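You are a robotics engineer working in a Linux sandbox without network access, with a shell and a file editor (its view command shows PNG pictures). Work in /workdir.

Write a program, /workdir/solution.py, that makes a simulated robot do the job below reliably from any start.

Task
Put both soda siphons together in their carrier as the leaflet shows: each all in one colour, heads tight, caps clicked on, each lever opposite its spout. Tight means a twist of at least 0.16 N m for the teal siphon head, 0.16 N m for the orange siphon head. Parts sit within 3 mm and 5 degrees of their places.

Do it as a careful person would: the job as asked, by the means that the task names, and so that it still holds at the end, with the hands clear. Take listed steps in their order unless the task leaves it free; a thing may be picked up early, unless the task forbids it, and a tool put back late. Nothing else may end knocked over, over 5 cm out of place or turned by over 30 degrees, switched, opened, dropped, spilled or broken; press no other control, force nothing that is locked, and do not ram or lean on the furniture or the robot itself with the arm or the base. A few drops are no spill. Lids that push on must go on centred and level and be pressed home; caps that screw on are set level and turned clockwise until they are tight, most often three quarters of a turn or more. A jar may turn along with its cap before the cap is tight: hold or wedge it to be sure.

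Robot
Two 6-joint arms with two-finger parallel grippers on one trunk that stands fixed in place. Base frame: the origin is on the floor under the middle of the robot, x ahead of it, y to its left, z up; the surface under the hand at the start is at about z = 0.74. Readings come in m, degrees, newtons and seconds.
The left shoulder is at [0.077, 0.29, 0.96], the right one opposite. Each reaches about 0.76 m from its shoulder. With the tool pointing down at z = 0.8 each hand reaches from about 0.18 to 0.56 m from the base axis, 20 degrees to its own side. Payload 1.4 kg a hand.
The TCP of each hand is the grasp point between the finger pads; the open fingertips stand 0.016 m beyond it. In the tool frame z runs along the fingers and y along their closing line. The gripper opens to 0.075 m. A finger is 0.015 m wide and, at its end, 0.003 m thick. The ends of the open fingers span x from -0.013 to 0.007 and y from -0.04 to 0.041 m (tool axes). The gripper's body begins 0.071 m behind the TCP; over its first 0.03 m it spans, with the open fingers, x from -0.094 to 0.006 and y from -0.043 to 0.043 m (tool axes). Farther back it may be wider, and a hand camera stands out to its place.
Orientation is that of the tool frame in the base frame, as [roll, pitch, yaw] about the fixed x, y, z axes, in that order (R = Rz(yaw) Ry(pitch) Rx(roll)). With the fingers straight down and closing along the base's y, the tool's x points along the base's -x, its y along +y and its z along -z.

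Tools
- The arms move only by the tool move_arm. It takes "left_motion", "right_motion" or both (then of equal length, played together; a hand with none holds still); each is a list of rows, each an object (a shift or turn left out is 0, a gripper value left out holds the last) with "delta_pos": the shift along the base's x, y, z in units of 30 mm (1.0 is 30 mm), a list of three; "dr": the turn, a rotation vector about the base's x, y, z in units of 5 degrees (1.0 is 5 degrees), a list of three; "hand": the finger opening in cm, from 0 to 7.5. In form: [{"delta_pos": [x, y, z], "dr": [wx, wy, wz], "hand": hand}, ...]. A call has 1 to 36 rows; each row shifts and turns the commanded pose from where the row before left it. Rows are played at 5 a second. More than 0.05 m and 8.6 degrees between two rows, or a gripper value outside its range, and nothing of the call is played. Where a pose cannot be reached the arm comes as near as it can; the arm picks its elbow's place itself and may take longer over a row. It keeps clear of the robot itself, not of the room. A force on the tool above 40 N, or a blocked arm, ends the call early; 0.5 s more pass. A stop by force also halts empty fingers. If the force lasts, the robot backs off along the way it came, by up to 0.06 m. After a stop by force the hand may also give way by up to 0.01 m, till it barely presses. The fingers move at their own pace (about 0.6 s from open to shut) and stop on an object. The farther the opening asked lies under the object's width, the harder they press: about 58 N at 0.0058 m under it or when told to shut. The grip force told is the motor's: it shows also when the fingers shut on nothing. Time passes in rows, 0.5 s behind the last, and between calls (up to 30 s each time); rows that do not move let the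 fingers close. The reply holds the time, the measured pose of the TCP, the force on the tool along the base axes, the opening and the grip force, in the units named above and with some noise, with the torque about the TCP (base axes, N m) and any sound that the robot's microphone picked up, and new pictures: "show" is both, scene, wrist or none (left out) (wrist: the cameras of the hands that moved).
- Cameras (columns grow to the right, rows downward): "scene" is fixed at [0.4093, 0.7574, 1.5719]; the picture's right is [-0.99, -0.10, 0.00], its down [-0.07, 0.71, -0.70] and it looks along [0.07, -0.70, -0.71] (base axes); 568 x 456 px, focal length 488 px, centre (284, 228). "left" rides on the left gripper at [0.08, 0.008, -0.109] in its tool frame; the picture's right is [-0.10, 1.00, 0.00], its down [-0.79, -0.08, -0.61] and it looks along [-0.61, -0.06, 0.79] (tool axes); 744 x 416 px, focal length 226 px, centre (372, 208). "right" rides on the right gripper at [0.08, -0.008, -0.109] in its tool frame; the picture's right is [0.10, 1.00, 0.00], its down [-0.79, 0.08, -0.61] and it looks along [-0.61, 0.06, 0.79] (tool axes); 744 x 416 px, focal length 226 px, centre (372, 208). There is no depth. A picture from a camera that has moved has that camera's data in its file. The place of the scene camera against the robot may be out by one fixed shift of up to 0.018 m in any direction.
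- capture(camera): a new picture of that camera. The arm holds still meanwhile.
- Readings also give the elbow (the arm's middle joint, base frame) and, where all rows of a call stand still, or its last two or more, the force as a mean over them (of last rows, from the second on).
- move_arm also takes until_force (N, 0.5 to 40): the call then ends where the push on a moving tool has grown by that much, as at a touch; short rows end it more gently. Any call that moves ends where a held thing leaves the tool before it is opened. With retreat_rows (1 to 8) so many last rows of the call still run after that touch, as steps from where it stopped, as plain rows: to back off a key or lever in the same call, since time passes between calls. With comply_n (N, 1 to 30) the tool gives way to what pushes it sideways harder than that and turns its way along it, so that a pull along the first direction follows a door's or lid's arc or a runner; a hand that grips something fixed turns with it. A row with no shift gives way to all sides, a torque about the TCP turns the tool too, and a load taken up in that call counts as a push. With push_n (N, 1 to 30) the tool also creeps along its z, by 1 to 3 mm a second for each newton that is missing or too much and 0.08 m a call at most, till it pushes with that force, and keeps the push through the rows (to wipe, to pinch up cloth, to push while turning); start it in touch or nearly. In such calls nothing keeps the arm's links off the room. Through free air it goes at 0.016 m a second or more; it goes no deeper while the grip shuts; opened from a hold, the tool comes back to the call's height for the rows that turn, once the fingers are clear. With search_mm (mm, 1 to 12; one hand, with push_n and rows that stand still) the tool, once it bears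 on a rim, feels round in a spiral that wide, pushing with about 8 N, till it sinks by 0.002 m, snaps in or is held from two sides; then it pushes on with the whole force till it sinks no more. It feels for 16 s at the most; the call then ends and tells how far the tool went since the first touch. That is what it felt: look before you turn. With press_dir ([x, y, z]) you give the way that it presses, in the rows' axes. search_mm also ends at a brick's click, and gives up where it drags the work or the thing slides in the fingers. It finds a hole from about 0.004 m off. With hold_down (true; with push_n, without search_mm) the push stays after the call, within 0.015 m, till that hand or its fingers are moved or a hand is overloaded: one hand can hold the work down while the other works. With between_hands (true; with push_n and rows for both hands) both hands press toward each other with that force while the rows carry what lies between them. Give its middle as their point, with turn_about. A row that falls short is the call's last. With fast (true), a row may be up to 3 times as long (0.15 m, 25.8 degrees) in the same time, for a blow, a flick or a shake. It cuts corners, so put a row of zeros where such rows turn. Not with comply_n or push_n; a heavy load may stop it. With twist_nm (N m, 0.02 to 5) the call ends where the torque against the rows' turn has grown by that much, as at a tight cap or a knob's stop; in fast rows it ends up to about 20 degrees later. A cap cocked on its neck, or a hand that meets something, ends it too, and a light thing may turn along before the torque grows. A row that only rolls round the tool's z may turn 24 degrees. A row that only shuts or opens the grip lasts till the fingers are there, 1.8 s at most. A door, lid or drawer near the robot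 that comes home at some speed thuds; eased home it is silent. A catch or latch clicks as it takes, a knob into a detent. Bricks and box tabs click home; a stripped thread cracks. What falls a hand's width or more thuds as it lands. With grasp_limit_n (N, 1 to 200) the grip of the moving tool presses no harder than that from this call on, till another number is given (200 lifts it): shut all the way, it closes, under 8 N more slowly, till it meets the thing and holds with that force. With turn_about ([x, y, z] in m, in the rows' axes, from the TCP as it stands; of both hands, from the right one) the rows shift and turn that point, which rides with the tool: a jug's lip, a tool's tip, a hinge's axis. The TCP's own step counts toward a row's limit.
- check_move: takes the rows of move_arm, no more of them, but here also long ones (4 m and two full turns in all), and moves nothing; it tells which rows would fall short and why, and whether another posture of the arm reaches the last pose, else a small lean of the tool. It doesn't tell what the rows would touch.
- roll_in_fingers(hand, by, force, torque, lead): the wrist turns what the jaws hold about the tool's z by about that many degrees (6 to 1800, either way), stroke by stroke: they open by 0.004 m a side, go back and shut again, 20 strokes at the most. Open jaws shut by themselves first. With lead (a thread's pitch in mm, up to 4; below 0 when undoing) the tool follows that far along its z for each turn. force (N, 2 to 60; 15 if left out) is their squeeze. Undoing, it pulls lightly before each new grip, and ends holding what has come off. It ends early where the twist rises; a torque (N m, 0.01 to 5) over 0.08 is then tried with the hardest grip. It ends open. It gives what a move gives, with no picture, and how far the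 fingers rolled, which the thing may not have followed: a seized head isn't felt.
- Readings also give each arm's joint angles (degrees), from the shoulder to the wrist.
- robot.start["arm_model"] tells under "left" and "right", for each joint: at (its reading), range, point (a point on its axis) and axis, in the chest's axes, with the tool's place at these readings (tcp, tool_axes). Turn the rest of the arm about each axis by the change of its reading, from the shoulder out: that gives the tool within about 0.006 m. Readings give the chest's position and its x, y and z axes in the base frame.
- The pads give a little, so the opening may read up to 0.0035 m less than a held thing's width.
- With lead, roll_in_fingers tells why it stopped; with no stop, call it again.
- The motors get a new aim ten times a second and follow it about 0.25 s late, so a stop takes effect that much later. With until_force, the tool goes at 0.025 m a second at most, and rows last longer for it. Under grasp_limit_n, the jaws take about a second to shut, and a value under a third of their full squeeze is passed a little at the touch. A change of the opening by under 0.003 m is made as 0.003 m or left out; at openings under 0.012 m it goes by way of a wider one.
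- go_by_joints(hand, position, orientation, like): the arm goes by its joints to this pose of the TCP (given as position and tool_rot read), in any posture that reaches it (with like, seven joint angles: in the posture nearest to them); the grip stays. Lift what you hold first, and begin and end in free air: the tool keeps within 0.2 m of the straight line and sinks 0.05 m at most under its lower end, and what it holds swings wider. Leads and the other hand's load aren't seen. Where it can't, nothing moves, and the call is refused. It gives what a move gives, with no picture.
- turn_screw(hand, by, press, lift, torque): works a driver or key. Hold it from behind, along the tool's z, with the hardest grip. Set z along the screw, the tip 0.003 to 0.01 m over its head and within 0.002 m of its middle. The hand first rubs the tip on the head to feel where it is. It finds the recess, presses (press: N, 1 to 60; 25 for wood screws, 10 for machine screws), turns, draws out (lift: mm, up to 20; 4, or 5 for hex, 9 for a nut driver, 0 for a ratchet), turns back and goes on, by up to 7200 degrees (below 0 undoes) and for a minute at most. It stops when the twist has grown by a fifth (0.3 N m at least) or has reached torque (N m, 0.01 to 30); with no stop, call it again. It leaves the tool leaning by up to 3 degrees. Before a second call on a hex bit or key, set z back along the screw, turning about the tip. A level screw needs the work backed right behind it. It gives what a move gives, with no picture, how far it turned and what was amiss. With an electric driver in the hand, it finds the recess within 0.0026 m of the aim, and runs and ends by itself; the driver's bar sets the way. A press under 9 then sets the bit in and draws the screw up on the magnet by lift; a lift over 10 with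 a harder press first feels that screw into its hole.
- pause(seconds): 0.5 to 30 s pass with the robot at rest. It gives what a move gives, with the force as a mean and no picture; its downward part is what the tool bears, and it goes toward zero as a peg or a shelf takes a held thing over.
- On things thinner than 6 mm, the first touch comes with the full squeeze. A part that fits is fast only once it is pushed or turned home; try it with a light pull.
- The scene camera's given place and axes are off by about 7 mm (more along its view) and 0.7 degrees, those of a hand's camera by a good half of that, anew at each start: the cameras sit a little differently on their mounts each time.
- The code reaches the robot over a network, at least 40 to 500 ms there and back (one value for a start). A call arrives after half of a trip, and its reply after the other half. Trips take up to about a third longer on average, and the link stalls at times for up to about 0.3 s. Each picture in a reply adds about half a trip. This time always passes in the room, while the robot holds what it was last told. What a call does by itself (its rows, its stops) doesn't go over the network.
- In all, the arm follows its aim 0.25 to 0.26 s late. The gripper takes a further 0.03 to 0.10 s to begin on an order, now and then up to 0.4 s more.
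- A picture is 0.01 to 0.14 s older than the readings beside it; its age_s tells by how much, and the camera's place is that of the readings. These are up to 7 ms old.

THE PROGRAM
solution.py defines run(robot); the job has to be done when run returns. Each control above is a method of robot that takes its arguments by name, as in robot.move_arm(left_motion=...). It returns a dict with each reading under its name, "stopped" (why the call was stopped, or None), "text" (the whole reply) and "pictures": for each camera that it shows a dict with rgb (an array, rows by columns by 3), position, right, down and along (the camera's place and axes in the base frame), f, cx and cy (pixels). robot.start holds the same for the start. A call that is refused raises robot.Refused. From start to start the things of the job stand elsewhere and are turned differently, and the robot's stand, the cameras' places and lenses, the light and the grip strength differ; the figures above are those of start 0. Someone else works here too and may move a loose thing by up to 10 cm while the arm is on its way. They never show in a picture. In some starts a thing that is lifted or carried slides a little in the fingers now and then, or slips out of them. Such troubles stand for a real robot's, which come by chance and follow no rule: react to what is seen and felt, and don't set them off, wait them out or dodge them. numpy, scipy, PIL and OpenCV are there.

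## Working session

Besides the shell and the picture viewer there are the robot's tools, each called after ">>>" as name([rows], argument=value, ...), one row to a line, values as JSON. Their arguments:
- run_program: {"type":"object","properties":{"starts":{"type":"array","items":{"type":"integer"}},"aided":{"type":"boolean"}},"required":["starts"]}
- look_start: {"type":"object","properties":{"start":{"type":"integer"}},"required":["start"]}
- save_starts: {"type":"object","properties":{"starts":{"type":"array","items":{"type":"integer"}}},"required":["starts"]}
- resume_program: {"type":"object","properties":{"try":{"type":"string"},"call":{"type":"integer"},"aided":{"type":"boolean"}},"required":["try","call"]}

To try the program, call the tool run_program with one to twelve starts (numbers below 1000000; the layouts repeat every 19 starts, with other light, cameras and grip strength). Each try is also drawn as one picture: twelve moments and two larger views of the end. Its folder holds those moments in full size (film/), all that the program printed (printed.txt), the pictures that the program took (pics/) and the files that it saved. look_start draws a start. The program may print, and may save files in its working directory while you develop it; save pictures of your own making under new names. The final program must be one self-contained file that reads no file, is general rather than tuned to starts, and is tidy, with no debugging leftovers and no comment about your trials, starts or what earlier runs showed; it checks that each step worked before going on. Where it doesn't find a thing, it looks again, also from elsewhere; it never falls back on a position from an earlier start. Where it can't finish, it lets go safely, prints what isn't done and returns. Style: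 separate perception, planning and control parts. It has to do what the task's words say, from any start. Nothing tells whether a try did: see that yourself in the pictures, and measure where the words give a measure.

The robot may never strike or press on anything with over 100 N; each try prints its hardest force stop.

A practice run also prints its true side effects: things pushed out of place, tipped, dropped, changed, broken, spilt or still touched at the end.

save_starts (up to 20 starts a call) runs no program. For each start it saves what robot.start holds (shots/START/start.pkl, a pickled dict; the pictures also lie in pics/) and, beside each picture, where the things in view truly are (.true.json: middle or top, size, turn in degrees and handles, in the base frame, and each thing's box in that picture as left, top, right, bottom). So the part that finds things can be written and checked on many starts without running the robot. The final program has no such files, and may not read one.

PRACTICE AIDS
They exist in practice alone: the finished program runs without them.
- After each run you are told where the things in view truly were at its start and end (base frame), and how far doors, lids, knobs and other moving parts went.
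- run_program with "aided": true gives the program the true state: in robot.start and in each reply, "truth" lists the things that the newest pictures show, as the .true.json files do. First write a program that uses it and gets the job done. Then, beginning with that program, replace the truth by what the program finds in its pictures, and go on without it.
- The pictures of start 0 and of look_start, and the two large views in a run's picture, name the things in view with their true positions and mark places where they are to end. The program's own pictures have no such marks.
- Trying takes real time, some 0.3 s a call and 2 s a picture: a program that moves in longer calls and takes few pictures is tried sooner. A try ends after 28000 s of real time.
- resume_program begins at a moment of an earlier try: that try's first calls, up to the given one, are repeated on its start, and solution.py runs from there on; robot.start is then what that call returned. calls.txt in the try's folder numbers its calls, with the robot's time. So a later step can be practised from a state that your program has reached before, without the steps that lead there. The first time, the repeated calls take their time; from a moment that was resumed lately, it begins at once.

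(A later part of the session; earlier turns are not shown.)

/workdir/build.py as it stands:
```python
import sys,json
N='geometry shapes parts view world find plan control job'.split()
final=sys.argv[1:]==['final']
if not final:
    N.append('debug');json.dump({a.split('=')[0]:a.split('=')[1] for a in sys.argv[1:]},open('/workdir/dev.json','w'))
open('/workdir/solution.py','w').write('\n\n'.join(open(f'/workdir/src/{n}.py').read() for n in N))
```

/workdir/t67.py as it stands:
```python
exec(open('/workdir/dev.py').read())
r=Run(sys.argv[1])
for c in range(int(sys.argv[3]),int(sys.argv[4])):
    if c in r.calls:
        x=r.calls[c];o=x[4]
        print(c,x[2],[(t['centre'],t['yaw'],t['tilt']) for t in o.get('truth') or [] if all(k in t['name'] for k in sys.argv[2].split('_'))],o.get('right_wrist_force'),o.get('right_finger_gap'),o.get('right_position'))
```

```bash
cd /workdir && python3 build.py && grep -n "tube" runs/029_start47/log.txt | grep -v " look " | cut -c1-220 | head -60; cat dev.py; cat v.py
```

```text
77:  26   51.9   FOUND edge -0.558 vs -0.570 pleaflet[0.775 0.082] wcarrier[0.596 0.07 ] tbottle[0.362 0.195] obottle[0.606 0.332] bstand[ 0.49  -0.151] wtube[ 0.491 -0.119] wtube[ 0.489 -0.183] thead[ 0.613 -0.264] ohea
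260: 184  311.9 STEP fit white tube
261: 184  311.9   take white tube left lean 52 at [ 0.49 -0.12  0.75] q [-43.  41.  82.   3.  -5.  -5.]
273: 201  341.5   DROPPING white tube
277: 204  348.8 STEP fit white tube
280: 206  352.0   search white tube
284: 209  352.0     find white tube ['0.00/88'] [ 0.59 -0.21  0.74]
289: 211  358.2     find white tube ['0.03/88'] [ 0.47 -0.02  0.74]
294: 213  364.4     find white tube [] None
299: 215  369.4     find white tube ['0.00/88'] [ 0.46 -0.25  0.74]
304: 217  375.0     find white tube [] None
309: 220  387.2     find white tube ['0.06/88', '0.05/88'] [ 0.47 -0.2   0.74]
315: 221  387.2     find white tube ['0.27/88', '0.24/88'] [0.25 0.86 0.74]
316: 221  387.2   take white tube left lean 82 at [0.26 0.86 0.74] q [ 74.  57.  70.  46.  -2. -16.]
319: 223  398.4     SETBACK the white tube isn't where it was
320: 223  398.4 STEP fit white tube
322: 224  401.0   search white tube
326: 227  401.0     find white tube ['0.01/88'] [0.2  0.87 0.74]
331: 229  406.1     find white tube [] None
336: 231  410.0     find white tube [] None
341: 233  414.7     find white tube [] None
346: 235  419.0     find white tube [] None
349: 237  426.6     find white tube ['0.42/88', '0.40/88', '0.37/88', '0.34/88', '0.32/88', '0.30/88', '0.28/88', '0.27/88', '0.26/88'] [0.86 0.73 0.74]
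359: 237  426.6   fetch white tube
360: 237  426.6     SETBACK no hand can get at the white tube
361: 237  426.6 STEP fit white tube
363: 238  431.1   search white tube
367: 241  431.1     find white tube [] None
372: 243  439.7     find white tube [] None
377: 245  444.7     find white tube [] None
382: 247  449.6     find white tube [] None
386: 248  449.6     find white tube [] None
389: 250  456.1     find white tube ['0.34/88', '0.31/88', '0.30/88', '0.30/88', '0.29/88', '0.28/88', '0.28/88', '0.27/88', '0.24/88', '0.23/88'] [ 0.6  -0.35  0.74]
398: 250  456.1   take white tube right lean 97 at [ 0.6  -0.35  0.74] q [ -1.  59.  72.  34.  12. -82.]
401: 252  464.9     SETBACK the white tube isn't where it was
402: 252  464.9 STEP fit white tube
404: 253  467.9   search white tube
408: 256  467.9     find white tube ['0.23/88'] [ 0.46 -0.25  0.74]
413: 258  474.3     find white tube ['0.21/88'] [ 0.46 -0.25  0.74]
418: 260  479.3     find white tube ['0.17/88'] [ 0.46 -0.25  0.74]
423: 262  483.8     find white tube ['0.14/88'] [ 0.46 -0.25  0.74]
428: 264  489.2     find white tube ['0.10/88'] [ 0.46 -0.25  0.74]
431: 266  496.0     find white tube ['0.30/88', '0.26/88'] [0.21 0.5  0.74]
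434: 266  496.0   take white tube left lean 52 at [0.21 0.5  0.74] q [-20.  30. 148.  18.  26. -60.]
438: 267  504.1 STEP fit white tube
440: 268  506.2   take white tube left lean 52 at [0.21 0.5  0.74] q [-20.  30. 148.  18.  26. -60.]
443: 268  506.2 STEP fit white tube
445: 269  508.4   take white tube left lean 52 at [0.21 0.5  0.74] q [-20.  30. 148.  18.  26. -60.]
448: 269  508.4 STEP fit white tube
450: 270  510.7   take white tube left lean 52 at [0.21 0.5  0.74] q [-20.  30. 148.  18.  26. -60.]
import pickle,sys,json,os,time,glob
for _n in 'geometry shapes parts view world find plan control job'.split():
    exec(compile(open(f'/workdir/src/{_n}.py').read(),f'/workdir/src/{_n}.py','exec'))
_s=open('/workdir/src/debug.py').read()
exec(_s[_s.index('def mmdeg'):_s.index('class Spy')])
from PIL import Image,ImageDraw
np.set_printoptions(precision=2,suppress=True,linewidth=170)
def draw(view,items,sc=2,crop=None,rot=True,block=(),label=None,count=400):
    im=Image.fromarray(np.clip(view.rgb,0,255).astype(np.uint8))
    l,t,r,b=[int(v) for v in (crop if crop is not None else (0,0,*view.size))]
    im=im.crop((l,t,r,b)).resize((int((r-l)*sc),int((b-t)*sc)),Image.BICUBIC);d=ImageDraw.Draw(im)
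    os_=[Outline(view,s,T,count=count) for s,T in items]
    if os_: drop_hidden(view,os_,[(s,T,0) for s,T in list(items)+list(block)])
    for o in os_:
        for u,rim in zip(o.pixels,o.rim):
            x,y=(u+0.5-[l,t])*sc
            d.rectangle((x-.5,y-.5,x+.5,y+.5),fill=(0,255,0) if rim else (0,120,255))
    im=im.rotate(180) if rot else im
    if label is not None: ImageDraw.Draw(im).text((3,3),str(label),fill=(255,255,0))
    return im
def grid(ims,cols,fn='/workdir/v/a.png'):
    w=max(i.width for i in ims);h=max(i.height for i in ims)
    M=Image.new('RGB',(w*cols,h*((len(ims)+cols-1)//cols)))
    for k,i in enumerate(ims): M.paste(i,(k%cols*w,k//cols*h))
    M.save(fn)
def around(view,X,r):
    u,z=view.project(np.array(X));k=r*view.f/z
    return (u[0]-k,u[1]-k,u[0]+k,u[1]+k),k
def loadpic(png):
    j=json.load(open(png[:-4]+'.json'));j['rgb']=np.array(Image.open(png).convert('RGB'));return j
def truth_poses(tr):
    out=[]
    for t in tr:
        n=t['name'].split();kind=n[-1];col=n[0] if n[0] in('teal','orange') else None
        c=np.array(t['centre']);yaw=t['yaw']*DEG
        if kind=='leaflet': T=pose([c[0],c[1],TABLE])@turn('z',yaw+math.pi/2)@shift(x=-0.0965)
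        elif kind=='carrier': T=pose([c[0],c[1],TABLE])@turn('z',yaw+math.pi/2)
        elif kind=='cap': T=pose([c[0],c[1],TABLE])@turn('z',yaw-math.pi/2)@shift(x=0.015)
        elif kind=='head': T=pose(c)@turn('z',yaw-math.pi/2)@turn('y',math.pi/2)@turn('z',70*DEG)@shift(-0.0155,0,-0.028)
        else: T=pose([c[0],c[1],t['foot_top_z'][0]])@turn('z',yaw)
        out.append((kind,col,T))
    return out
def seed(w,tr,sig=1.0):
    for kind,col,T in truth_poses(tr):
        t=next(t for t in w.things if t.kind==kind and not t.found and col in(None,t.colour))
        if kind=='carrier': w.table_edge=T[1,3]-0.64
        t.reset(T,Thing.SLIDES*sig*(6 if kind in('head','cap') else 1),Thing.SLIDES)
def show(w,v,sc=1,crop=None,label=None,marks=True):
    v.T=v.camera.T
    return draw(v,[(t.shape,t.T) for t in w.known()] if marks else [],sc,crop,v.name!='scene',[(s,T) for s,T,m in w.robot_bodies(v)],label)
def zoom(w,v,X,r,size=400,label=None,marks=True):
    v.T=v.camera.T;c,k=around(v,X,r);c=[int(x) for x in c];c[2]=c[0]+int(2*k);c[3]=c[1]+int(2*k)
    return show(w,v,size/int(2*k),c,label,marks)
class Stub:
    Refused=ValueError
    def __init__(s,start): s.start=start
class Run:
    """looks: call -> (name, snapshot before, x after, file)"""
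    def __init__(s,run):
        run=sorted(glob.glob(f'/workdir/runs/{run}*'))[0].split('/')[-1]
        s.name=run;s.R=list(records(run));s.k=Assembler(Stub(s.R[0][2]));s.w=s.k.world
        s.looks=[r for r in s.R if r[1]=='look']
        s.calls={r[0]:r for r in s.R if r[1]=='call'}
    def at(s,call,after=True,name=None):
        r=[r for r in s.looks if r[0]<=call and name in(None,r[2])][-1]
        restore(s.k,r[3])
        if after: s.w.belief.x=r[4].copy()
        p=dict(r[5]);p['rgb']=cv2.imdecode(p['rgb'],1)
        v=s.w.view_of(r[2],p);v.call=r[0];return v
    def thing(s,name,i=0): return [t for t in s.w.things if name in t.name][i]
"""v.py run scale cols call[b] ...   whole pictures;  v.py run z:thing[:i]:radius_mm[:dz] cols call..  zoom"""
exec(open('/workdir/dev.py').read())
r=Run(sys.argv[1]);ims=[]
for c in sys.argv[4:]:
    v=r.at(int(c.rstrip('bn')),'b' not in c);m='n' not in c
    if sys.argv[2][0]=='z':
        _,name,i,rad,dz,size=(sys.argv[2].split(':')+['0','400'][len(sys.argv[2].split(':'))-4:])
        t=r.thing(name.replace('_',' '),int(i));ims.append(zoom(r.w,v,carry(t.T,t.shape.middle*[0,0,1]+[0,0,float(dz)*MM]),float(rad)*MM,int(size),f'{v.call} {v.name}',m))
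    else: ims.append(show(r.w,v,float(sys.argv[2]),None,f'{v.call} {v.name}',m))
grid(ims,int(sys.argv[3]))
```

```bash
cd /workdir && cat src/view.py
```

```text
# ======================================================================================
# Perception: pictures
# ======================================================================================

GREYS = ('white', 'steel')
# The hues and the saturations of the coloured materials: lowest, highest, and how softly each range ends.
TINTS = {'teal': ((160, 198, 8), (0.3, 9, 0.15)), 'red': ((-10, 12, 4), (0.33, 9, 0.15)),
         'orange': ((12, 28, 4), (0.55, 9, 0.12)), 'brown': ((15, 28, 4), (0.28, 0.6, 0.1)),
         'wood': ((27, 62, 4), (0.2, 0.68, 0.1)), 'brass': ((29, 55, 4), (0.35, 9, 0.15))}


def band(x, low, high, soft):
    return np.clip(np.minimum(x - low, high - x) / soft + 0.5, 0, 1)


def sample(image, pixels):
    pixels = pixels.astype(np.float32)
    return cv2.remap(image, pixels[..., 0], pixels[..., 1], cv2.INTER_LINEAR, borderMode=cv2.BORDER_REPLICATE).astype(np.float32)


def grey_balance(picture):
    """The colour cast of a camera."""
    rgb = cv2.GaussianBlur(np.asarray(picture['rgb'], np.float32), (0, 0), 0.7)
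    top, low = rgb.max(2), rgb.min(2)
    greys = np.vstack([rgb[(top - low < 0.3 * top) & (top > 100) & (top < 245)], np.ones(3)])
    return np.median(greys / greys.mean(1, keepdims=True), 0).astype(np.float32)


def camera_pose(picture):
    axes = np.column_stack([picture[name] for name in ('right', 'down', 'along')])
    return pose(picture['position'], Rotation.from_matrix(axes).as_matrix())


class View:
    """One picture, with masks from 0 to 255 for how much its pixels look like each material, and its camera's pose T."""

    def __init__(self, name, picture, camera, balance):
        self.name, self.camera, self.T, self.robot_cover = name, camera, camera.T, None
        self.f, self.centre = picture['f'], np.array([picture['cx'], picture['cy']]) - 0.5
        self.rgb = np.asarray(picture['rgb'], np.uint8)
        self.size = np.array(self.rgb.shape[1::-1])
        smooth = cv2.GaussianBlur(self.rgb.astype(np.float32), (0, 0), 0.7) / balance
        hue, sat, val = cv2.split(cv2.cvtColor(smooth, cv2.COLOR_RGB2HSV))
        hue = (hue + 60) % 360 - 60
        warm_hue = hue - np.clip(val - 140, 0, 130) * 0.07  # warm colours turn yellow where they are bright
        masks, tinged = {}, 0.45 * band(sat * val, 7, 999, 4)  # in glare or deep shade, little but the hue is left
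        for colour, (hues, (low, high, soft)) in TINTS.items():
            full = np.maximum(band(sat, low, high, soft) * band(sat * val, 12, 999, 8), tinged * band(sat, max(0.11, low / 3), high, 0.05))
            masks[colour] = band(hue if colour in ('teal', 'red') else warm_hue, *hues) * full
        masks['steel'] = band(sat, -1, 0.25, 0.1) * band(val, 0, 999, 30)
        masks['white'] = masks['steel'] * band(val, 70, 999, 30)
        masks['black'] = band(val, -99, 100, 30) * band(sat * val, -99, 16, 8)
        masks['bright'] = masks['steel'] * band(val / (1.0 + cv2.medianBlur(val.clip(0, 255).astype(np.uint8), 41)), 1.09, 9, 0.08)
        self.masks = {colour: (255 * mask).astype(np.uint8) for colour, mask in masks.items()}
        self.light = np.minimum(val * (sat < 0.3), 255).astype(np.uint8)

    def patches(self, colour):
        """The mask to find a thing by; a white one differs from the grey table only by being brighter."""
        return self.masks['bright' if colour == 'white' else colour]

    def project(self, points):
        """Pixels and depths of points."""
        P = (points - self.T[:3, 3]) @ self.T[:3, :3]
        return self.centre + self.f * P[..., :2] / np.maximum(P[..., 2:], 1e-3), P[..., 2]

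    def shows(self, pixels, depths, margin=3):
        return (depths > 0.02) & (pixels > margin).all(-1) & (pixels < self.size - 1 - margin).all(-1)

    def at_height(self, pixel, z):
        """The point at height z that lies behind a pixel."""
        ray = self.T[:3, :3] @ np.append((pixel - self.centre) / self.f, 1)
        return self.T[:3, 3] + ray * (z - self.T[2, 3]) / min(ray[2], -1e-3)

    def paint(self, image, solids, T, corner=(0, 0), scale=1, value=255):
        """Draws the silhouettes of solids into an image that starts at the pixel `corner`."""
        for piece in (piece for solid in solids for piece in solid.pieces):
            pixels, depths = self.project(carry(T, piece))
            if (depths > 0.02).sum() > 2:
                pixels = ((pixels[depths > 0.02] + 0.5 - corner) * scale - 0.5).clip(-9999, 9999)
                cv2.fillConvexPoly(image, cv2.convexHull((pixels * 16).astype(np.int32)), value, cv2.LINE_8, 4)


class Outline:
    """Points on those edges of a shape that face a view, with their normals in the picture."""

    def __init__(self, view, shape, T, count=200):
        a, b, n1, n2 = shape.edges
        sight = unit(carry(inverse(T), view.T[:3, 3]) - (a + b) / 2)
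        facing1, facing2 = (n1 * sight).sum(1), (n2 * sight).sum(1)
        rim = (facing1 > 0) != (facing2 > 0)
        edges = np.nonzero(rim | (np.minimum(facing1, facing2) > 0.15) & ((n1 * n2).sum(1) < 0.5))[0]
        (first, z1), (last, z2) = view.project(carry(T, a[edges])), view.project(carry(T, b[edges]))
        lengths = norm(last - first, axis=1) * (view.shows(first, z1, -9) & view.shows(last, z2, -9))
        ends = np.cumsum(lengths)
        self.spacing = max(1.5, lengths.sum() / count)
        stations = np.arange(self.spacing / 2, lengths.sum(), self.spacing)
        k = np.searchsorted(ends, stations)
        t, edges = ((stations - ends[k]) / lengths[k] + 1)[:, None], edges[k]
        self.local = a[edges] * (1 - t) + b[edges] * t
        self.lifted = carry(T, self.local + 0.8 * MM * unit(n1[edges] + n2[edges]))
        self.pixels, depths = view.project(carry(T, self.local))
        self.normals = unit((last - first)[k][:, ::-1] * [1, -1])
        self.normals *= np.where(((view.project(self.lifted)[0] - self.pixels) * self.normals).sum(1) < 0, -1, 1)[:, None]
        self.rim, self.colours = rim[edges], shape.colours[edges]
        self.deep = 0.7 * np.minimum(norm(self.local[:, :2], axis=1), 0.025) * view.f / np.maximum(depths, 0.02)
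        self.keep(view.shows(self.pixels, depths))

    def __len__(self):
        return len(self.local)

    def keep(self, chosen):
        for name in ('local', 'lifted', 'pixels', 'normals', 'rim', 'colours', 'deep'):
            setattr(self, name, getattr(self, name)[chosen])

    def slopes(self, view, T):
        """How far the points have moved along their normals, and how they move on with a twist of the shape."""
        points = carry(T, self.local)
        pixels, depths = view.project(points)
        gain = np.column_stack([self.normals * view.f, ((view.centre - pixels) * self.normals).sum(1)])
        gain = gain / np.maximum(depths, 0.02)[:, None] @ view.T[:3, :3].T
        return ((pixels - self.pixels) * self.normals).sum(1), np.hstack([gain, np.cross(points, gain)])

    def across(self, offsets):
        return self.pixels[:, None] + self.normals[:, None] * offsets[..., None]

    def material(self, view, offsets):
        """How much the picture looks like the shape's own material at offsets along the normals."""
        pixels = self.across(offsets)
        found = np.zeros(pixels.shape[:2], np.float32)
        for colour in set(self.colours):
            found[self.colours == colour] = sample(view.masks[colour], pixels[self.colours == colour]) / 255
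        return found

    def within(self, view, offsets):
        """The same just inside these offsets or, as rims mirror other colours, well inside them."""
        near = np.maximum(self.material(view, offsets - 1.5), self.material(view, offsets - 2.5))
        return np.maximum(near, 0.6 * self.material(view, offsets - self.deep[:, None]))

    def contrast(self, view, offsets):
        """How sharply the colour changes across the outline, at evenly spaced offsets."""
        tangents = self.normals[:, None, ::-1] * [1, -1]
        strips = sum(sample(view.rgb, self.across(offsets) + tangents * t) for t in (-1, 0, 1)) / 3
        change = 2 * ndimage.gaussian_filter1d(strips, 1.3, axis=1, order=1, mode='nearest')
        grey = change.mean(2, keepdims=True)
        return np.sqrt(((change - grey) ** 2).sum(2) + 0.5 * grey[..., 0] ** 2)

    def ridges(self, view, offsets):
        """From 0 to 1, how near a clear edge lies to each of these offsets, which are half a pixel apart."""
        size = self.contrast(view, offsets)
        return 3 * ndimage.gaussian_filter1d(is_peak(size) * size / (size + 8), 1.2, axis=1)

    def seek_colour(self, view, reach):
        """Offsets to where the material ends, within each point's reach in pixels, and how clear they are."""
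        offsets = np.arange(-int(reach.max()) - 5, int(reach.max()) + 6.0)
        drop = ndimage.correlate1d(self.material(view, offsets), np.array([1, 1, 1, 0, -1, -1, -1]) / 3, mode='nearest')
        drop *= np.minimum(ndimage.maximum_filter1d(self.contrast(view, offsets), 5) / 12, 1)
        best = (drop * nearness(offsets, reach)).argmax(1)
        clear = drop[np.arange(len(self)), best] * self.rim * ~np.isin(self.colours, GREYS)
        return offsets[best], np.where(clear > 0.4, clear, 0)

    def seek_edge(self, view, reach):
        """Offsets, to a fraction of a pixel, to the sharpest change of colour within reach, and how clear they are."""
        offsets = np.arange(-int(reach.max()) - 4, int(reach.max()) + 4.1, 0.5)
        size, within, without = self.contrast(view, offsets), self.within(view, offsets), self.material(view, offsets + 2)
        worth = np.sqrt(size) * is_peak(size) * (0.15 + within) * (1 - 0.4 * without) * nearness(offsets, reach)
        i, best = np.arange(len(self)), worth.argmax(1).clip(1, len(offsets) - 2)
        left, middle, right = size[i, best - 1], size[i, best], size[i, best + 1]
        found = offsets[best] + 0.25 * (right - left) / np.maximum(2 * middle - left - right, 1e-6)
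        clear = np.clip((middle - 2.5) / 8, 0, 1) * (worth[i, best] > 0) * (within[i, best] > 0.3)
        return np.where(clear > 0, found, 0), clear


def is_peak(rows):
    return (rows >= np.roll(rows, 1, 1)) & (rows > np.roll(rows, -1, 1))


def nearness(offsets, reach):
    t = offsets / reach[:, None]
    return np.exp(-0.85 * t * t) * (abs(t) <= 1)


def drop_hidden(view, outlines, bodies):
    """Takes those points out of the outlines that one of the (shape, pose, margin) bodies hides."""
    points = np.vstack([np.zeros((0, 3))] + [outline.lifted for outline in outlines])
    seen = np.ones(len(points), bool)
    for shape, T, margin in bodies:
        back = inverse(T)
        seen[seen] = ~shape.hides(carry(back, points[seen]), carry(back, view.T[:3, 3]), margin)
    for outline, own in zip(outlines, np.split(seen, np.cumsum([len(outline) for outline in outlines]))):
        outline.keep(own)
```

```bash
cd /workdir && cat src/world.py
```

```text
# ======================================================================================
# Perception: the joint estimate
# ======================================================================================

class Belief:
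    """Small corrections x to all frames and to the arms' readings, with their joint covariance P."""

    def __init__(self):
        self.x, self.P = np.zeros(0), np.zeros((0, 0))

    def add(self, spreads, means=0.0):
        slot = slice(len(self.x), len(self.x) + len(spreads))
        self.x, self.P = np.append(self.x, np.zeros(len(spreads)) + means), np.pad(self.P, (0, len(spreads)))
        self.P[slot, slot] = np.diag(np.square(spreads))
        return slot

    def weigh(self, prior, J, info, pull):
        """One Gauss-Newton step from `prior` with evidence on J x. Returns the covariance that would follow."""
        PJ = self.P @ J.T
        gain = np.linalg.solve((np.eye(len(J)) + info @ J @ PJ).T, PJ.T).T
        self.x = prior + gain @ (pull + info @ J @ (self.x - prior))
        P = self.P - gain @ info @ PJ.T
        return (P + P.T) / 2

    def observe(self, J, miss, spread):
        info = np.diag(1 / np.square(spread))
        self.P = self.weigh(self.x, J, info, info @ miss)

    def rewrite(self, slot, rows):
        """The corrections in a slot become the given mix of all the old ones."""
        self.P[slot] = rows @ self.P
        self.P[:, slot] = self.P @ rows.T


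def six(shifts, turns):
    return np.r_[np.broadcast_to(shifts, 3), np.broadcast_to(turns, 3)]


class Frame:
    """A pose that is known only roughly, and rides on a parent frame or on the base."""

    def __init__(self, belief, local=np.eye(4), spread=np.zeros(6), parent=None):
        self.belief, self.local, self.parent = belief, local, parent
        self.slot = belief.add(spread)

    @property
    def T(self):
        own = self.local @ displacement(self.belief.x[self.slot])
        return own if self.parent is None else self.parent.T @ own

    def jacobian(self):
        """The frame's twist in the base frame for each unit of the belief's corrections."""
        J = np.zeros((6, len(self.belief.x))) if self.parent is None else self.parent.jacobian()
        J[:, self.slot] += adjoint(self.T)
        return J

    def against(self, other, point):
        """The same for a point of this frame, less that of another frame."""
        return adjoint(pose(-point)) @ (self.jacobian() - (0 if other is None else other.jacobian()))

    def doubt(self, other, point):
        """The spread of the frame's pose against another frame, along the base's axes."""
        J = self.against(other, point)
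        return np.sqrt(abs(((J @ self.belief.P) * J).sum(1)))

    def put(self, T, parent=None):
        """Gives the frame a new mean pose and parent; what is known of its error stays."""
        self.parent, self.local = parent, T if parent is None else inverse(parent.T) @ T
        self.belief.x[self.slot] = 0

    def take_over(self, frame, parent=None):
        """Takes a frame's present pose and error, and from now on rides on `parent`."""
        J = frame.against(parent, np.zeros(3))
        self.put(frame.T, parent)
        self.belief.rewrite(self.slot, adjoint(inverse(self.T)) @ J)

    def rides_on(self, other):
        return self.parent is not None and (self.parent is other or self.parent.rides_on(other))


class Thing(Frame):
    """A part or fixture. Its play is how it can shift and turn unseen: along the base's axes, or a holding tool's."""
    SLIDES, LOOSE, SNUG = six((MM, MM, 0), (0, 0, 1.5 * DEG)), six(MM, 2 * DEG), six((0.2 * MM, 0.2 * MM, 0.05 * MM), 0.1 * DEG)
    IN_GRIP = six((MM, 0.15 * MM, MM), (0.5 * DEG, 2 * DEG, 0.5 * DEG))

    def __init__(self, belief, kind, colour):
        super().__init__(belief)
        self.kind, self.colour, self.shape = kind, colour, part_shape(kind, colour)
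        self.name, self.play = f'{colour} {kind}', self.SLIDES
        self.found = False  # its pose is known
        self.missed = False  # the last good look didn't show it there
        self.upset = False  # it may rest in an unusual way
        self.firm = False  # it was last taken with a hold that will do for fitting it
        self.berths = []  # the holes that it may have dropped into: each a thing, and a pose on that

    @property
    def middle(self):
        return carry(self.T, self.shape.middle)

    def attach(self, parent, play):
        """From now on the thing rides on another frame, or on the base."""
        self.take_over(self, parent)
        self.play = play

    def reset(self, T, spread, play, parent=None, camera=None):
        """Starts afresh with the thing at T. If a camera saw it there on the table, it shares that camera's error."""
        self.put(T, parent)
        J = np.zeros((6, len(self.belief.x)))
        if camera is not None:
            ray, seen = T[:3, 3] - camera.T[:3, 3], camera.against(None, T[:3, 3])
            J[:3], J[5] = seen[:3] - np.outer(ray / min(ray[2], -0.3 * norm(ray)), seen[2]), seen[5]
            J[2] = 0
        self.belief.rewrite(self.slot, adjoint(pose(R=T[:3, :3].T)) @ J)
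        self.loosen(spread)
        self.found, self.missed, self.play = True, False, play

    def loosen(self, spread, pivot=None):
        """Adds to the error, along the axes of the pose `pivot` and about its origin. Spin is tracked only on the table."""
        A = adjoint(inverse(self.T) @ (pose(self.middle) if pivot is None else pivot))
        A[5] *= self.kind not in ROUND and self.parent is None
        self.belief.P[self.slot, self.slot] += (A * np.square(spread)) @ A.T

    def shake(self, amount=1.0):
        """Allows for so much of its play."""
        self.loosen(amount * self.play, self.parent.T if isinstance(self.parent, Hand) else None)

    def lose(self):
        self.attach(None, self.SLIDES)
        self.found, self.upset = False, True

    def supports(self):
        """The things under this one, from the top down."""
        return [self.parent, *self.parent.supports()] if isinstance(self.parent, Thing) else []

    def expect(self, T, spread, frame=None):
        """Takes as evidence that the thing lies at T, a pose that rides on `frame`."""
        self.belief.observe(self.against(frame, T[:3, 3]), mismatch(self.T, T), spread)


class Hand(Frame):
    """Where a tool truly is: the readings, with offsets, give and backlash in the joints, and some wobble."""
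    WOBBLE, BACKLASH = six(0.5 * MM, 0.1 * DEG), 0.15 * DEG
    # For each joint: a fixed offset, give under the arm's weight, slack taken up by weight, and by the last move.
    TYPICAL = np.array([[0, 0, 0, 0, 0, 0], [0, .05, .1, .2, .3, 0], [0, 0, 0, 0, .08, .16], [-.14, -.06, -.02, -.02, -.06, -.06]]) * DEG
    SPREADS = np.array([[1, 1, 1.5, 2.5, 2.5, 2.5], [0, .03, .08, .2, .3, 0], [0, 0, 0, .1, .05, .05], [.05] * 6]) * DEG
    JOINT_SIGNS = {'left': (-1, 1, 1, 1, 1, 1), 'right': (1, 1, 1, 1, -1, -1)}

    def __init__(self, belief, side, reply):
        self.side, self.name = side, f'{side} hand'
        self.foot = Frame(belief, pose(FEET[side]), six(8 * MM, DEG))
        self.errors = belief.add(self.SPREADS.ravel(), self.TYPICAL.ravel())
        self.belief, self.parent, self.slot = belief, self.foot, belief.add(self.WOBBLE)
        self.gap, self.last_way = reply[f'{side}_finger_gap'], np.zeros(6)
        self.take(self.joints_in(reply))
        read = pose(FEET[side]) @ forward(self.reading)
        self.camera = Frame(belief, inverse(read) @ camera_pose(reply['pictures'][side]), six((3 * MM, 3 * MM, 5 * MM), 0.4 * DEG), self)
        self.fingers = [Finger(self, sign) for sign in FINGERS]
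        belief.observe(self.against(None, read[:3, 3])[:3], np.zeros(3), np.full(3, 8 * MM))

    def joints_in(self, reply):
        """The joint readings, refined by the reading of the tool's pose."""
        q = (np.delete(reply[f'{self.side}_joint angles'], 2) - (0, 0, 0, 0, 90, 0)) * self.JOINT_SIGNS[self.side] * DEG
        R = Rotation.from_euler('xyz', reply[f'{self.side}_tool_rot'], degrees=True).as_matrix()
        T, frames = pose(np.subtract(reply[f'{self.side}_position'], FEET[self.side]), R), joint_frames(q)
        weights = six(DEG / MM, 1)
        J = joint_twists(frames, T[:3, 3]) * weights[:, None]
        return q + np.linalg.solve(J.T @ J + np.eye(6), J.T @ (weights * mismatch(frames[6], T)))

    def causes_at(self, q):
        torques = weight_torques(q)
        return np.array([np.ones(6), torques, np.tanh(torques / 0.05), self.last_way])

    def take(self, reading):
        self.reading, self.causes = reading, self.causes_at(reading)

    def offsets(self, causes):
        return (causes * self.belief.x[self.errors].reshape(4, 6)).sum(0)

    def follow(self, reply, path=None):
        """Takes in new readings, after a move along `path` or after holding still."""
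        self.gap, reading = reply[f'{self.side}_finger_gap'], self.joints_in(reply)
        travel = abs(reading - self.reading).max()
        if path is None and travel < 0.15 * DEG:
            return
        q = self.reading
        for later in [] if path is None else path:
            later = np.where(abs(later - reading) > DEG, later, q)
            self.last_way, q = np.clip(self.last_way + (later - q) / self.BACKLASH, -1, 1), later
        self.last_way = np.clip(self.last_way + (reading - q) / self.BACKLASH, -1, 1)
        self.take(reading)
        self.forget_wobble(0.96 * math.exp(-travel / (8 * DEG)))

    def forget_wobble(self, kept):
        self.belief.x[self.slot] *= kept
        self.belief.rewrite(self.slot, kept * np.eye(len(self.belief.x))[self.slot])
        self.belief.P[self.slot, self.slot] += (1 - kept ** 2) * np.diag(self.WOBBLE ** 2)

    @property
    def joints(self):
        return self.reading + self.offsets(self.causes)

    @property
    def local(self):
        return forward(self.joints)

    def frames(self, readings):
        """The true frames of the joints and the tool at other readings."""
        return self.foot.T @ joint_frames(readings + self.offsets(self.causes))

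    def readings_for(self, tools):
        """The readings at which the tool truly is at these poses, or NaN."""
        return joints_for(inverse(self.foot.T) @ tools @ displacement(-self.belief.x[self.slot])) - self.offsets(self.causes)

    def jacobian(self):
        J = super().jacobian()
        J[:, self.errors] += np.tile(joint_twists(self.frames(self.reading), np.zeros(3)), 4) * self.causes.ravel()
        return J

    def bodies(self, reading=None):
        """The arm's own (shape, pose, margin), as it may hide things or be in the way."""
        frames = self.frames(self.reading if reading is None else reading)
        T = frames[6] @ displacement(self.belief.x[self.slot])
        return ([(shape, T @ shift(y=sign * self.gap / 2), 1.5 * MM) for sign, shape in FINGERS.items()]
                + [(PALM, T, 3 * MM), (CAMERA_BODY, T, 3 * MM)] + [(shape, frames[joint], 8 * MM) for joint, shape in LINKS])


class Finger:
    """An empty finger, whose outline tells how the camera sits on the hand."""

    def __init__(self, hand, sign):
        self.hand, self.sign, self.shape, self.jacobian = hand, sign, FINGERS[sign], hand.jacobian

    @property
    def T(self):
        return self.hand.T @ shift(y=self.sign * self.hand.gap / 2)


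class Sighting:
    """What one view tells of one thing."""
    POINT_NOISE, EDGE_BIAS, SHAPE_ERROR = 0.3, 0.2, six(0.12 * MM, 0.15 * DEG)

    def __init__(self, view, thing):
        self.view, self.thing = view, thing
        self.outline = outline = Outline(view, thing.shape, thing.T)
        self.foreshortened = False  # a tube's swing between the fingers hardly shows in their own camera
        if isinstance(thing, Thing) and thing.parent is not None:
            outline.keep(outline.colours != 'steel')
            self.foreshortened = thing.kind == 'tube' and thing.parent.name == f'{view.name} hand'
        if isinstance(thing, Finger) and len(outline):
            backdrop = sample(view.light, outline.across(np.array([10.0])))[:, 0]
            outline.keep(outline.rim & (outline.local[:, 2] > -0.044) & (backdrop > 110))

    def seek(self, P, narrowing):
        """Looks for the outline as far off as it may be. Returns the widest reach, in pixels."""
        outline, T = self.outline, self.thing.T
        outline.pixels = self.view.project(carry(T, outline.local))[0]
        self.J = self.thing.jacobian() - self.view.camera.jacobian()
        slopes = outline.slopes(self.view, T)[1]
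        spreads = np.sqrt(abs(((slopes @ (self.J @ P @ self.J.T)) * slopes).sum(1)))
        self.reach = np.clip(np.minimum(3 * spreads + 1, 18) * narrowing, 1.8, None)
        self.offsets, self.clear = outline.seek_edge(self.view, self.reach)
        wide = (self.reach > 5) & ~np.isin(outline.colours, GREYS)
        if wide.any():
            offsets, clear = outline.seek_colour(self.view, self.reach)
            self.offsets[wide], self.clear[wide] = offsets[wide], clear[wide]
        return self.reach.max()

    def evidence(self, sharpness):
        """Information on the thing's twist against the camera, and the pull on it, less what may be bias."""
        T = self.thing.T
        moved, slopes = self.outline.slopes(self.view, T)
        self.misses = self.offsets - moved
        weights = self.clear / (1 + (self.misses * sharpness / self.reach) ** 2) ** 2
        weights *= min(1, self.outline.spacing / 4) / (self.POINT_NOISE * np.maximum(1, self.reach / 3)) ** 2
        A = np.column_stack([slopes, self.outline.rim])
        bias = np.diag([0] * 6 + [self.EDGE_BIAS])
        bias[:6, :6] = adjoint(pose(carry(T, self.outline.local.mean(0)))) * self.SHAPE_ERROR
        if self.foreshortened:
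            bias = np.column_stack([bias, np.append(adjoint(self.thing.parent.T)[:, 4] * 10 * DEG, 0)])
        info, pull = A.T @ (A * weights[:, None]), A.T @ (weights * self.misses)
        lessen = np.linalg.inv(np.eye(7) + info @ bias @ bias.T)
        return (lessen @ info)[:6, :6], (lessen @ pull)[:6]

    def judge(self):
        """How long the visible rim is, and how much of it has the right colour inside and an edge on it."""
        outline = self.outline
        main = outline.rim & (outline.colours != 'steel')
        self.length = main.sum() * outline.spacing
        inside = outline.within(self.view, np.array([-3.5, -1.5, 0.5])).max(1) > 0.4
        self.coloured = inside[main].mean() if main.any() else 0
        depths = self.view.project(carry(self.thing.T, outline.local))[1]
        self.edged = ((self.clear > 0.1) & (abs(self.misses) < 0.6 + 0.3 * MM * self.view.f / depths))[main].mean() if main.any() else 0
        self.telling = self.length > 45
        self.agrees = self.coloured > 0.55 and self.edged > 0.3
        self.proves = self.agrees and self.length > 20 and (self.edged > 0.5 or outline.colours[0] not in GREYS)


class World:
    """All that is believed about the things and the hands, and the latest views of them."""
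    MEMORY = 14

    def __init__(self, reply):
        self.belief = belief = Belief()
        self.hands = {side: Hand(belief, side, reply) for side in FEET}
        self.cameras = {side: hand.camera for side, hand in self.hands.items()}
        self.cameras['scene'] = Frame(belief, camera_pose(reply['pictures']['scene']), six(14 * MM, 0.6 * DEG))
        self.balances = {name: grey_balance(reply['pictures'][name]) for name in self.cameras}
        self.clock = reply['clock']
        self.table_edge = -0.47  # the y of the table's right edge, behind which stands a wall; near till it is seen
        self.views, self.spare_frames = [], [Frame(belief) for _ in range(self.MEMORY)]
        self.leaflet, self.carrier, self.stand = (Thing(belief, *pair) for pair in
                                                  (('leaflet', 'paper'), ('carrier', 'wood'), ('stand', 'brown')))
        self.bottles, self.heads, self.caps = ([Thing(belief, kind, colour) for colour in ('teal', 'orange')]
                                               for kind in ('bottle', 'head', 'cap'))
        self.seals, self.pins, self.tubes = ([Thing(belief, *pair) for _ in range(2)] for pair in
                                             (('seal', 'red'), ('pin', 'brass'), ('tube', 'white')))
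        self.things = [self.leaflet, self.carrier, *self.bottles, self.stand, *self.tubes, *self.heads, *self.caps,
                       *self.seals, *self.pins]
        for tube, sign in zip(self.tubes, (1, -1)):
            tube.berths.append((self.stand, shift(sign * STAND_HOLE, 0, STAND_FLOOR)))
        self.first_guess = belief.x.copy(), belief.P.copy()

    def known(self):
        return [thing for thing in self.things if thing.found and all(support.found for support in thing.supports())]

    def other(self, hand):
        return next(other for other in self.hands.values() if other is not hand)

    def load_of(self, hand):
        return next((thing for thing in self.known() if thing.parent is hand), None)

    def loads(self):
        return [thing for thing in self.known() if isinstance(thing.parent, Hand)]

    def view_of(self, name, picture):
        return View(name, picture, self.cameras[name], self.balances[name])

    def robot_bodies(self, view):
        if view.robot_cover is not None:
            return view.robot_bodies
        return [body for side, hand in self.hands.items() for body in hand.bodies()
                if side != view.name or body[0] in (PALM, *FINGERS.values())]

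    def remember(self, view):
        """Notes with a view where the camera and the robot were, so that it can be searched later."""
        frame = self.spare_frames.pop() if self.spare_frames else self.views.pop(0).camera
        frame.take_over(view.camera)
        view.camera, view.T, view.robot_bodies = frame, frame.T, self.robot_bodies(view)
        view.hands = {hand: (hand.reading, hand.causes, hand.gap) for hand in self.hands.values()}
        view.robot_cover = np.zeros(view.size[::-1], np.uint8)
        for shape, T, _ in view.robot_bodies:
            view.paint(view.robot_cover, shape.solids, T)
        self.views.append(view)

    def sightings(self, view, things):
        sightings = [Sighting(view, thing) for thing in things]
        bodies = [(thing.shape, thing.T, MM) for thing in self.known()] + self.robot_bodies(view)
        if any(isinstance(thing, Finger) for thing in things):
            bodies = [(shape, T, 0) for shape, T, _ in bodies]
        drop_hidden(view, [sighting.outline for sighting in sightings], bodies)
        return [sighting for sighting in sightings if len(sighting.outline) > 5]

    def fit(self, view, things, prior=None):
        """Moves the belief till the outlines of the things lie on the picture's edges."""
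        belief = self.belief
        prior = belief.x.copy() if prior is None else prior
        narrowing, reach, sightings = 1.0, math.inf, []
        while reach > 1.8:
            view.T = view.camera.T
            if reach > 4:
                sightings = self.sightings(view, things)
            if not sightings:
                return {}
            reach = max(sighting.seek(belief.P, narrowing) for sighting in sightings)
            narrowing *= 0.55
            J = np.vstack([sighting.J for sighting in sightings])
            for sharpness in (1.5, 2.5, 3):
                infos, pulls = zip(*(sighting.evidence(sharpness) for sighting in sightings))
                P = belief.weigh(prior, J, block_diag(*infos), np.concatenate(pulls))
                view.T = view.camera.T
        belief.P = P
        for sighting in sightings:
            sighting.judge()
        return {sighting.thing: sighting for sighting in sightings}

    def aim(self, view, things):
        """Fits a camera whose direction is still rough: first tries turns of it for the best overlap of colours."""
        prior = self.belief.x.copy()
        steps = np.arange(-10, 10.1, 1.25) * DEG
        turns = np.array(list(itertools.product(steps, steps, steps[::4] * 0.8)))
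        scores = np.zeros(len(turns))
        view.T = view.camera.T
        for thing in things:
            points = carry(thing.T, thing.shape.skin[::len(thing.shape.skin) // 60])
            seen = carry(pose(R=Rotation.from_rotvec(-turns).as_matrix()) @ inverse(view.T), points)
            pixels = view.centre + view.f * seen[..., :2] / np.maximum(seen[..., 2:], 1e-3)
            blurred = cv2.GaussianBlur(view.masks[thing.colour], (0, 0), 2)
            scores += (sample(blurred, pixels) / 255 * view.shows(pixels, seen[..., 2])).sum(1) * (thing.colour not in GREYS)
        best = turns[np.argmax(scores - 0.03 * (norm(turns, axis=1) / DEG) ** 2)]
        info = np.eye(3) / (0.3 * DEG) ** 2
        self.belief.weigh(prior, view.camera.jacobian()[3:], info, info @ view.T[:3, :3] @ best)
        return self.fit(view, things, prior)

    def track(self, view):
        """Fits a view. A thing that fits badly may have shifted; one that isn't there is left out and marked as missed."""
        belief = self.belief
        things = [thing for thing in self.known() if thing is not self.leaflet]
        fit = self.aim if view.camera.doubt(self.cameras['scene'], view.T[:3, 3])[3:].max() > DEG else self.fit
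        x, P = belief.x.copy(), belief.P.copy()

        def attempt(shifted, absent):
            belief.x, belief.P = x.copy(), P.copy()
            for thing in shifted:
                thing.shake(5)
            return fit(view, [thing for thing in things if thing not in absent])

        first = attempt([], [])
        doubtful = [thing for thing, sighting in first.items() if sighting.telling and sighting.edged < 0.65]
        second = attempt(doubtful, []) if doubtful else {}
        shifted = [thing for thing in doubtful if thing in second and second[thing].edged > max(first[thing].edged + 0.2, 0.55)]
        best = {thing: second[thing] if thing in shifted else first[thing] for thing in first}
        absent = [thing for thing, sighting in best.items() if not sighting.agrees]
        for thing, sighting in best.items():
            if sighting.telling:
                by_edges = thing.parent is None or thing.colour in GREYS and not thing.supports()
                thing.missed = not sighting.agrees if by_edges else sighting.coloured < 0.45
        return attempt(shifted, absent) if doubtful or absent else first

    def take_in(self, view, with_fingers=False):
        if with_fingers and view.name in self.hands:
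            self.fit(view, self.hands[view.name].fingers)
        sightings = self.track(view)
        self.remember(view)
        return sightings

    def go_over(self):
        """Fits the latest views anew, starting from the present estimate, so that no early mistake lingers in it."""
        belief, views, (x, P) = self.belief, self.views, self.first_guess
        self.views, self.spare_frames = [], self.spare_frames + [view.camera for view in views]
        belief.P, pull = P.copy(), np.linalg.pinv(P) @ (x - belief.x)
        for thing in self.known():
            thing.shake(8)
        for view in views:
            for hand, state in view.hands.items():
                hand.reading, hand.causes, hand.gap = state
                hand.forget_wobble(0)
            view.camera, view.robot_cover = self.cameras[view.name], None
            self.take_in(view, with_fingers=True)
        belief.x += belief.P @ pull
```

```bash
cd /workdir && python3 v.py 029_start47 0.8 3 207n 209n 211n 213n 215n 217n 256n 258n 260n && python3 t67.py 029_start47 tube 200 212 | tail -8
```

```text
204 move_arm [([0.526, -0.226, 0.746], -69.0, 88), ([0.494, -0.182, 0.819], -92.0, 2), ([0.493, -0.151, 0.769], -92.0, 0)] [0.8, -0.6, 1.2] 0.0747 [0.3118, -0.4448, 1.0755]
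205 pause [([0.526, -0.226, 0.746], -69.0, 88), ([0.494, -0.182, 0.819], -92.0, 2), ([0.493, -0.151, 0.769], -92.0, 0)] [1.4, -0.7, -0.2] 0.0747 [0.3118, -0.4448, 1.0755]
206 move_arm [([0.526, -0.226, 0.746], -69.0, 88), ([0.494, -0.182, 0.819], -92.0, 2), ([0.493, -0.151, 0.769], -92.0, 0)] [1.2, -0.2, 0.4] 0.0747 [0.3118, -0.4448, 1.0755]
207 capture [([0.526, -0.226, 0.746], -69.0, 88), ([0.494, -0.182, 0.819], -92.0, 2), ([0.493, -0.151, 0.769], -92.0, 0)] None None None
208 capture [([0.526, -0.226, 0.746], -69.0, 88), ([0.494, -0.182, 0.819], -92.0, 2)] None None None
209 capture [([0.526, -0.226, 0.746], -69.0, 88), ([0.494, -0.182, 0.819], -92.0, 2), ([0.493, -0.151, 0.769], -92.0, 0)] None None None
210 move_arm [([0.526, -0.226, 0.746], -69.0, 88), ([0.494, -0.182, 0.819], -92.0, 2), ([0.493, -0.151, 0.769], -92.0, 0)] [0.3, -1.0, 0.2] 0.0747 [0.3915, -0.287, 1.057]
211 capture [([0.526, -0.226, 0.746], -69.0, 88), ([0.494, -0.182, 0.819], -92.0, 2), ([0.493, -0.151, 0.769], -92.0, 0)] None None None
```

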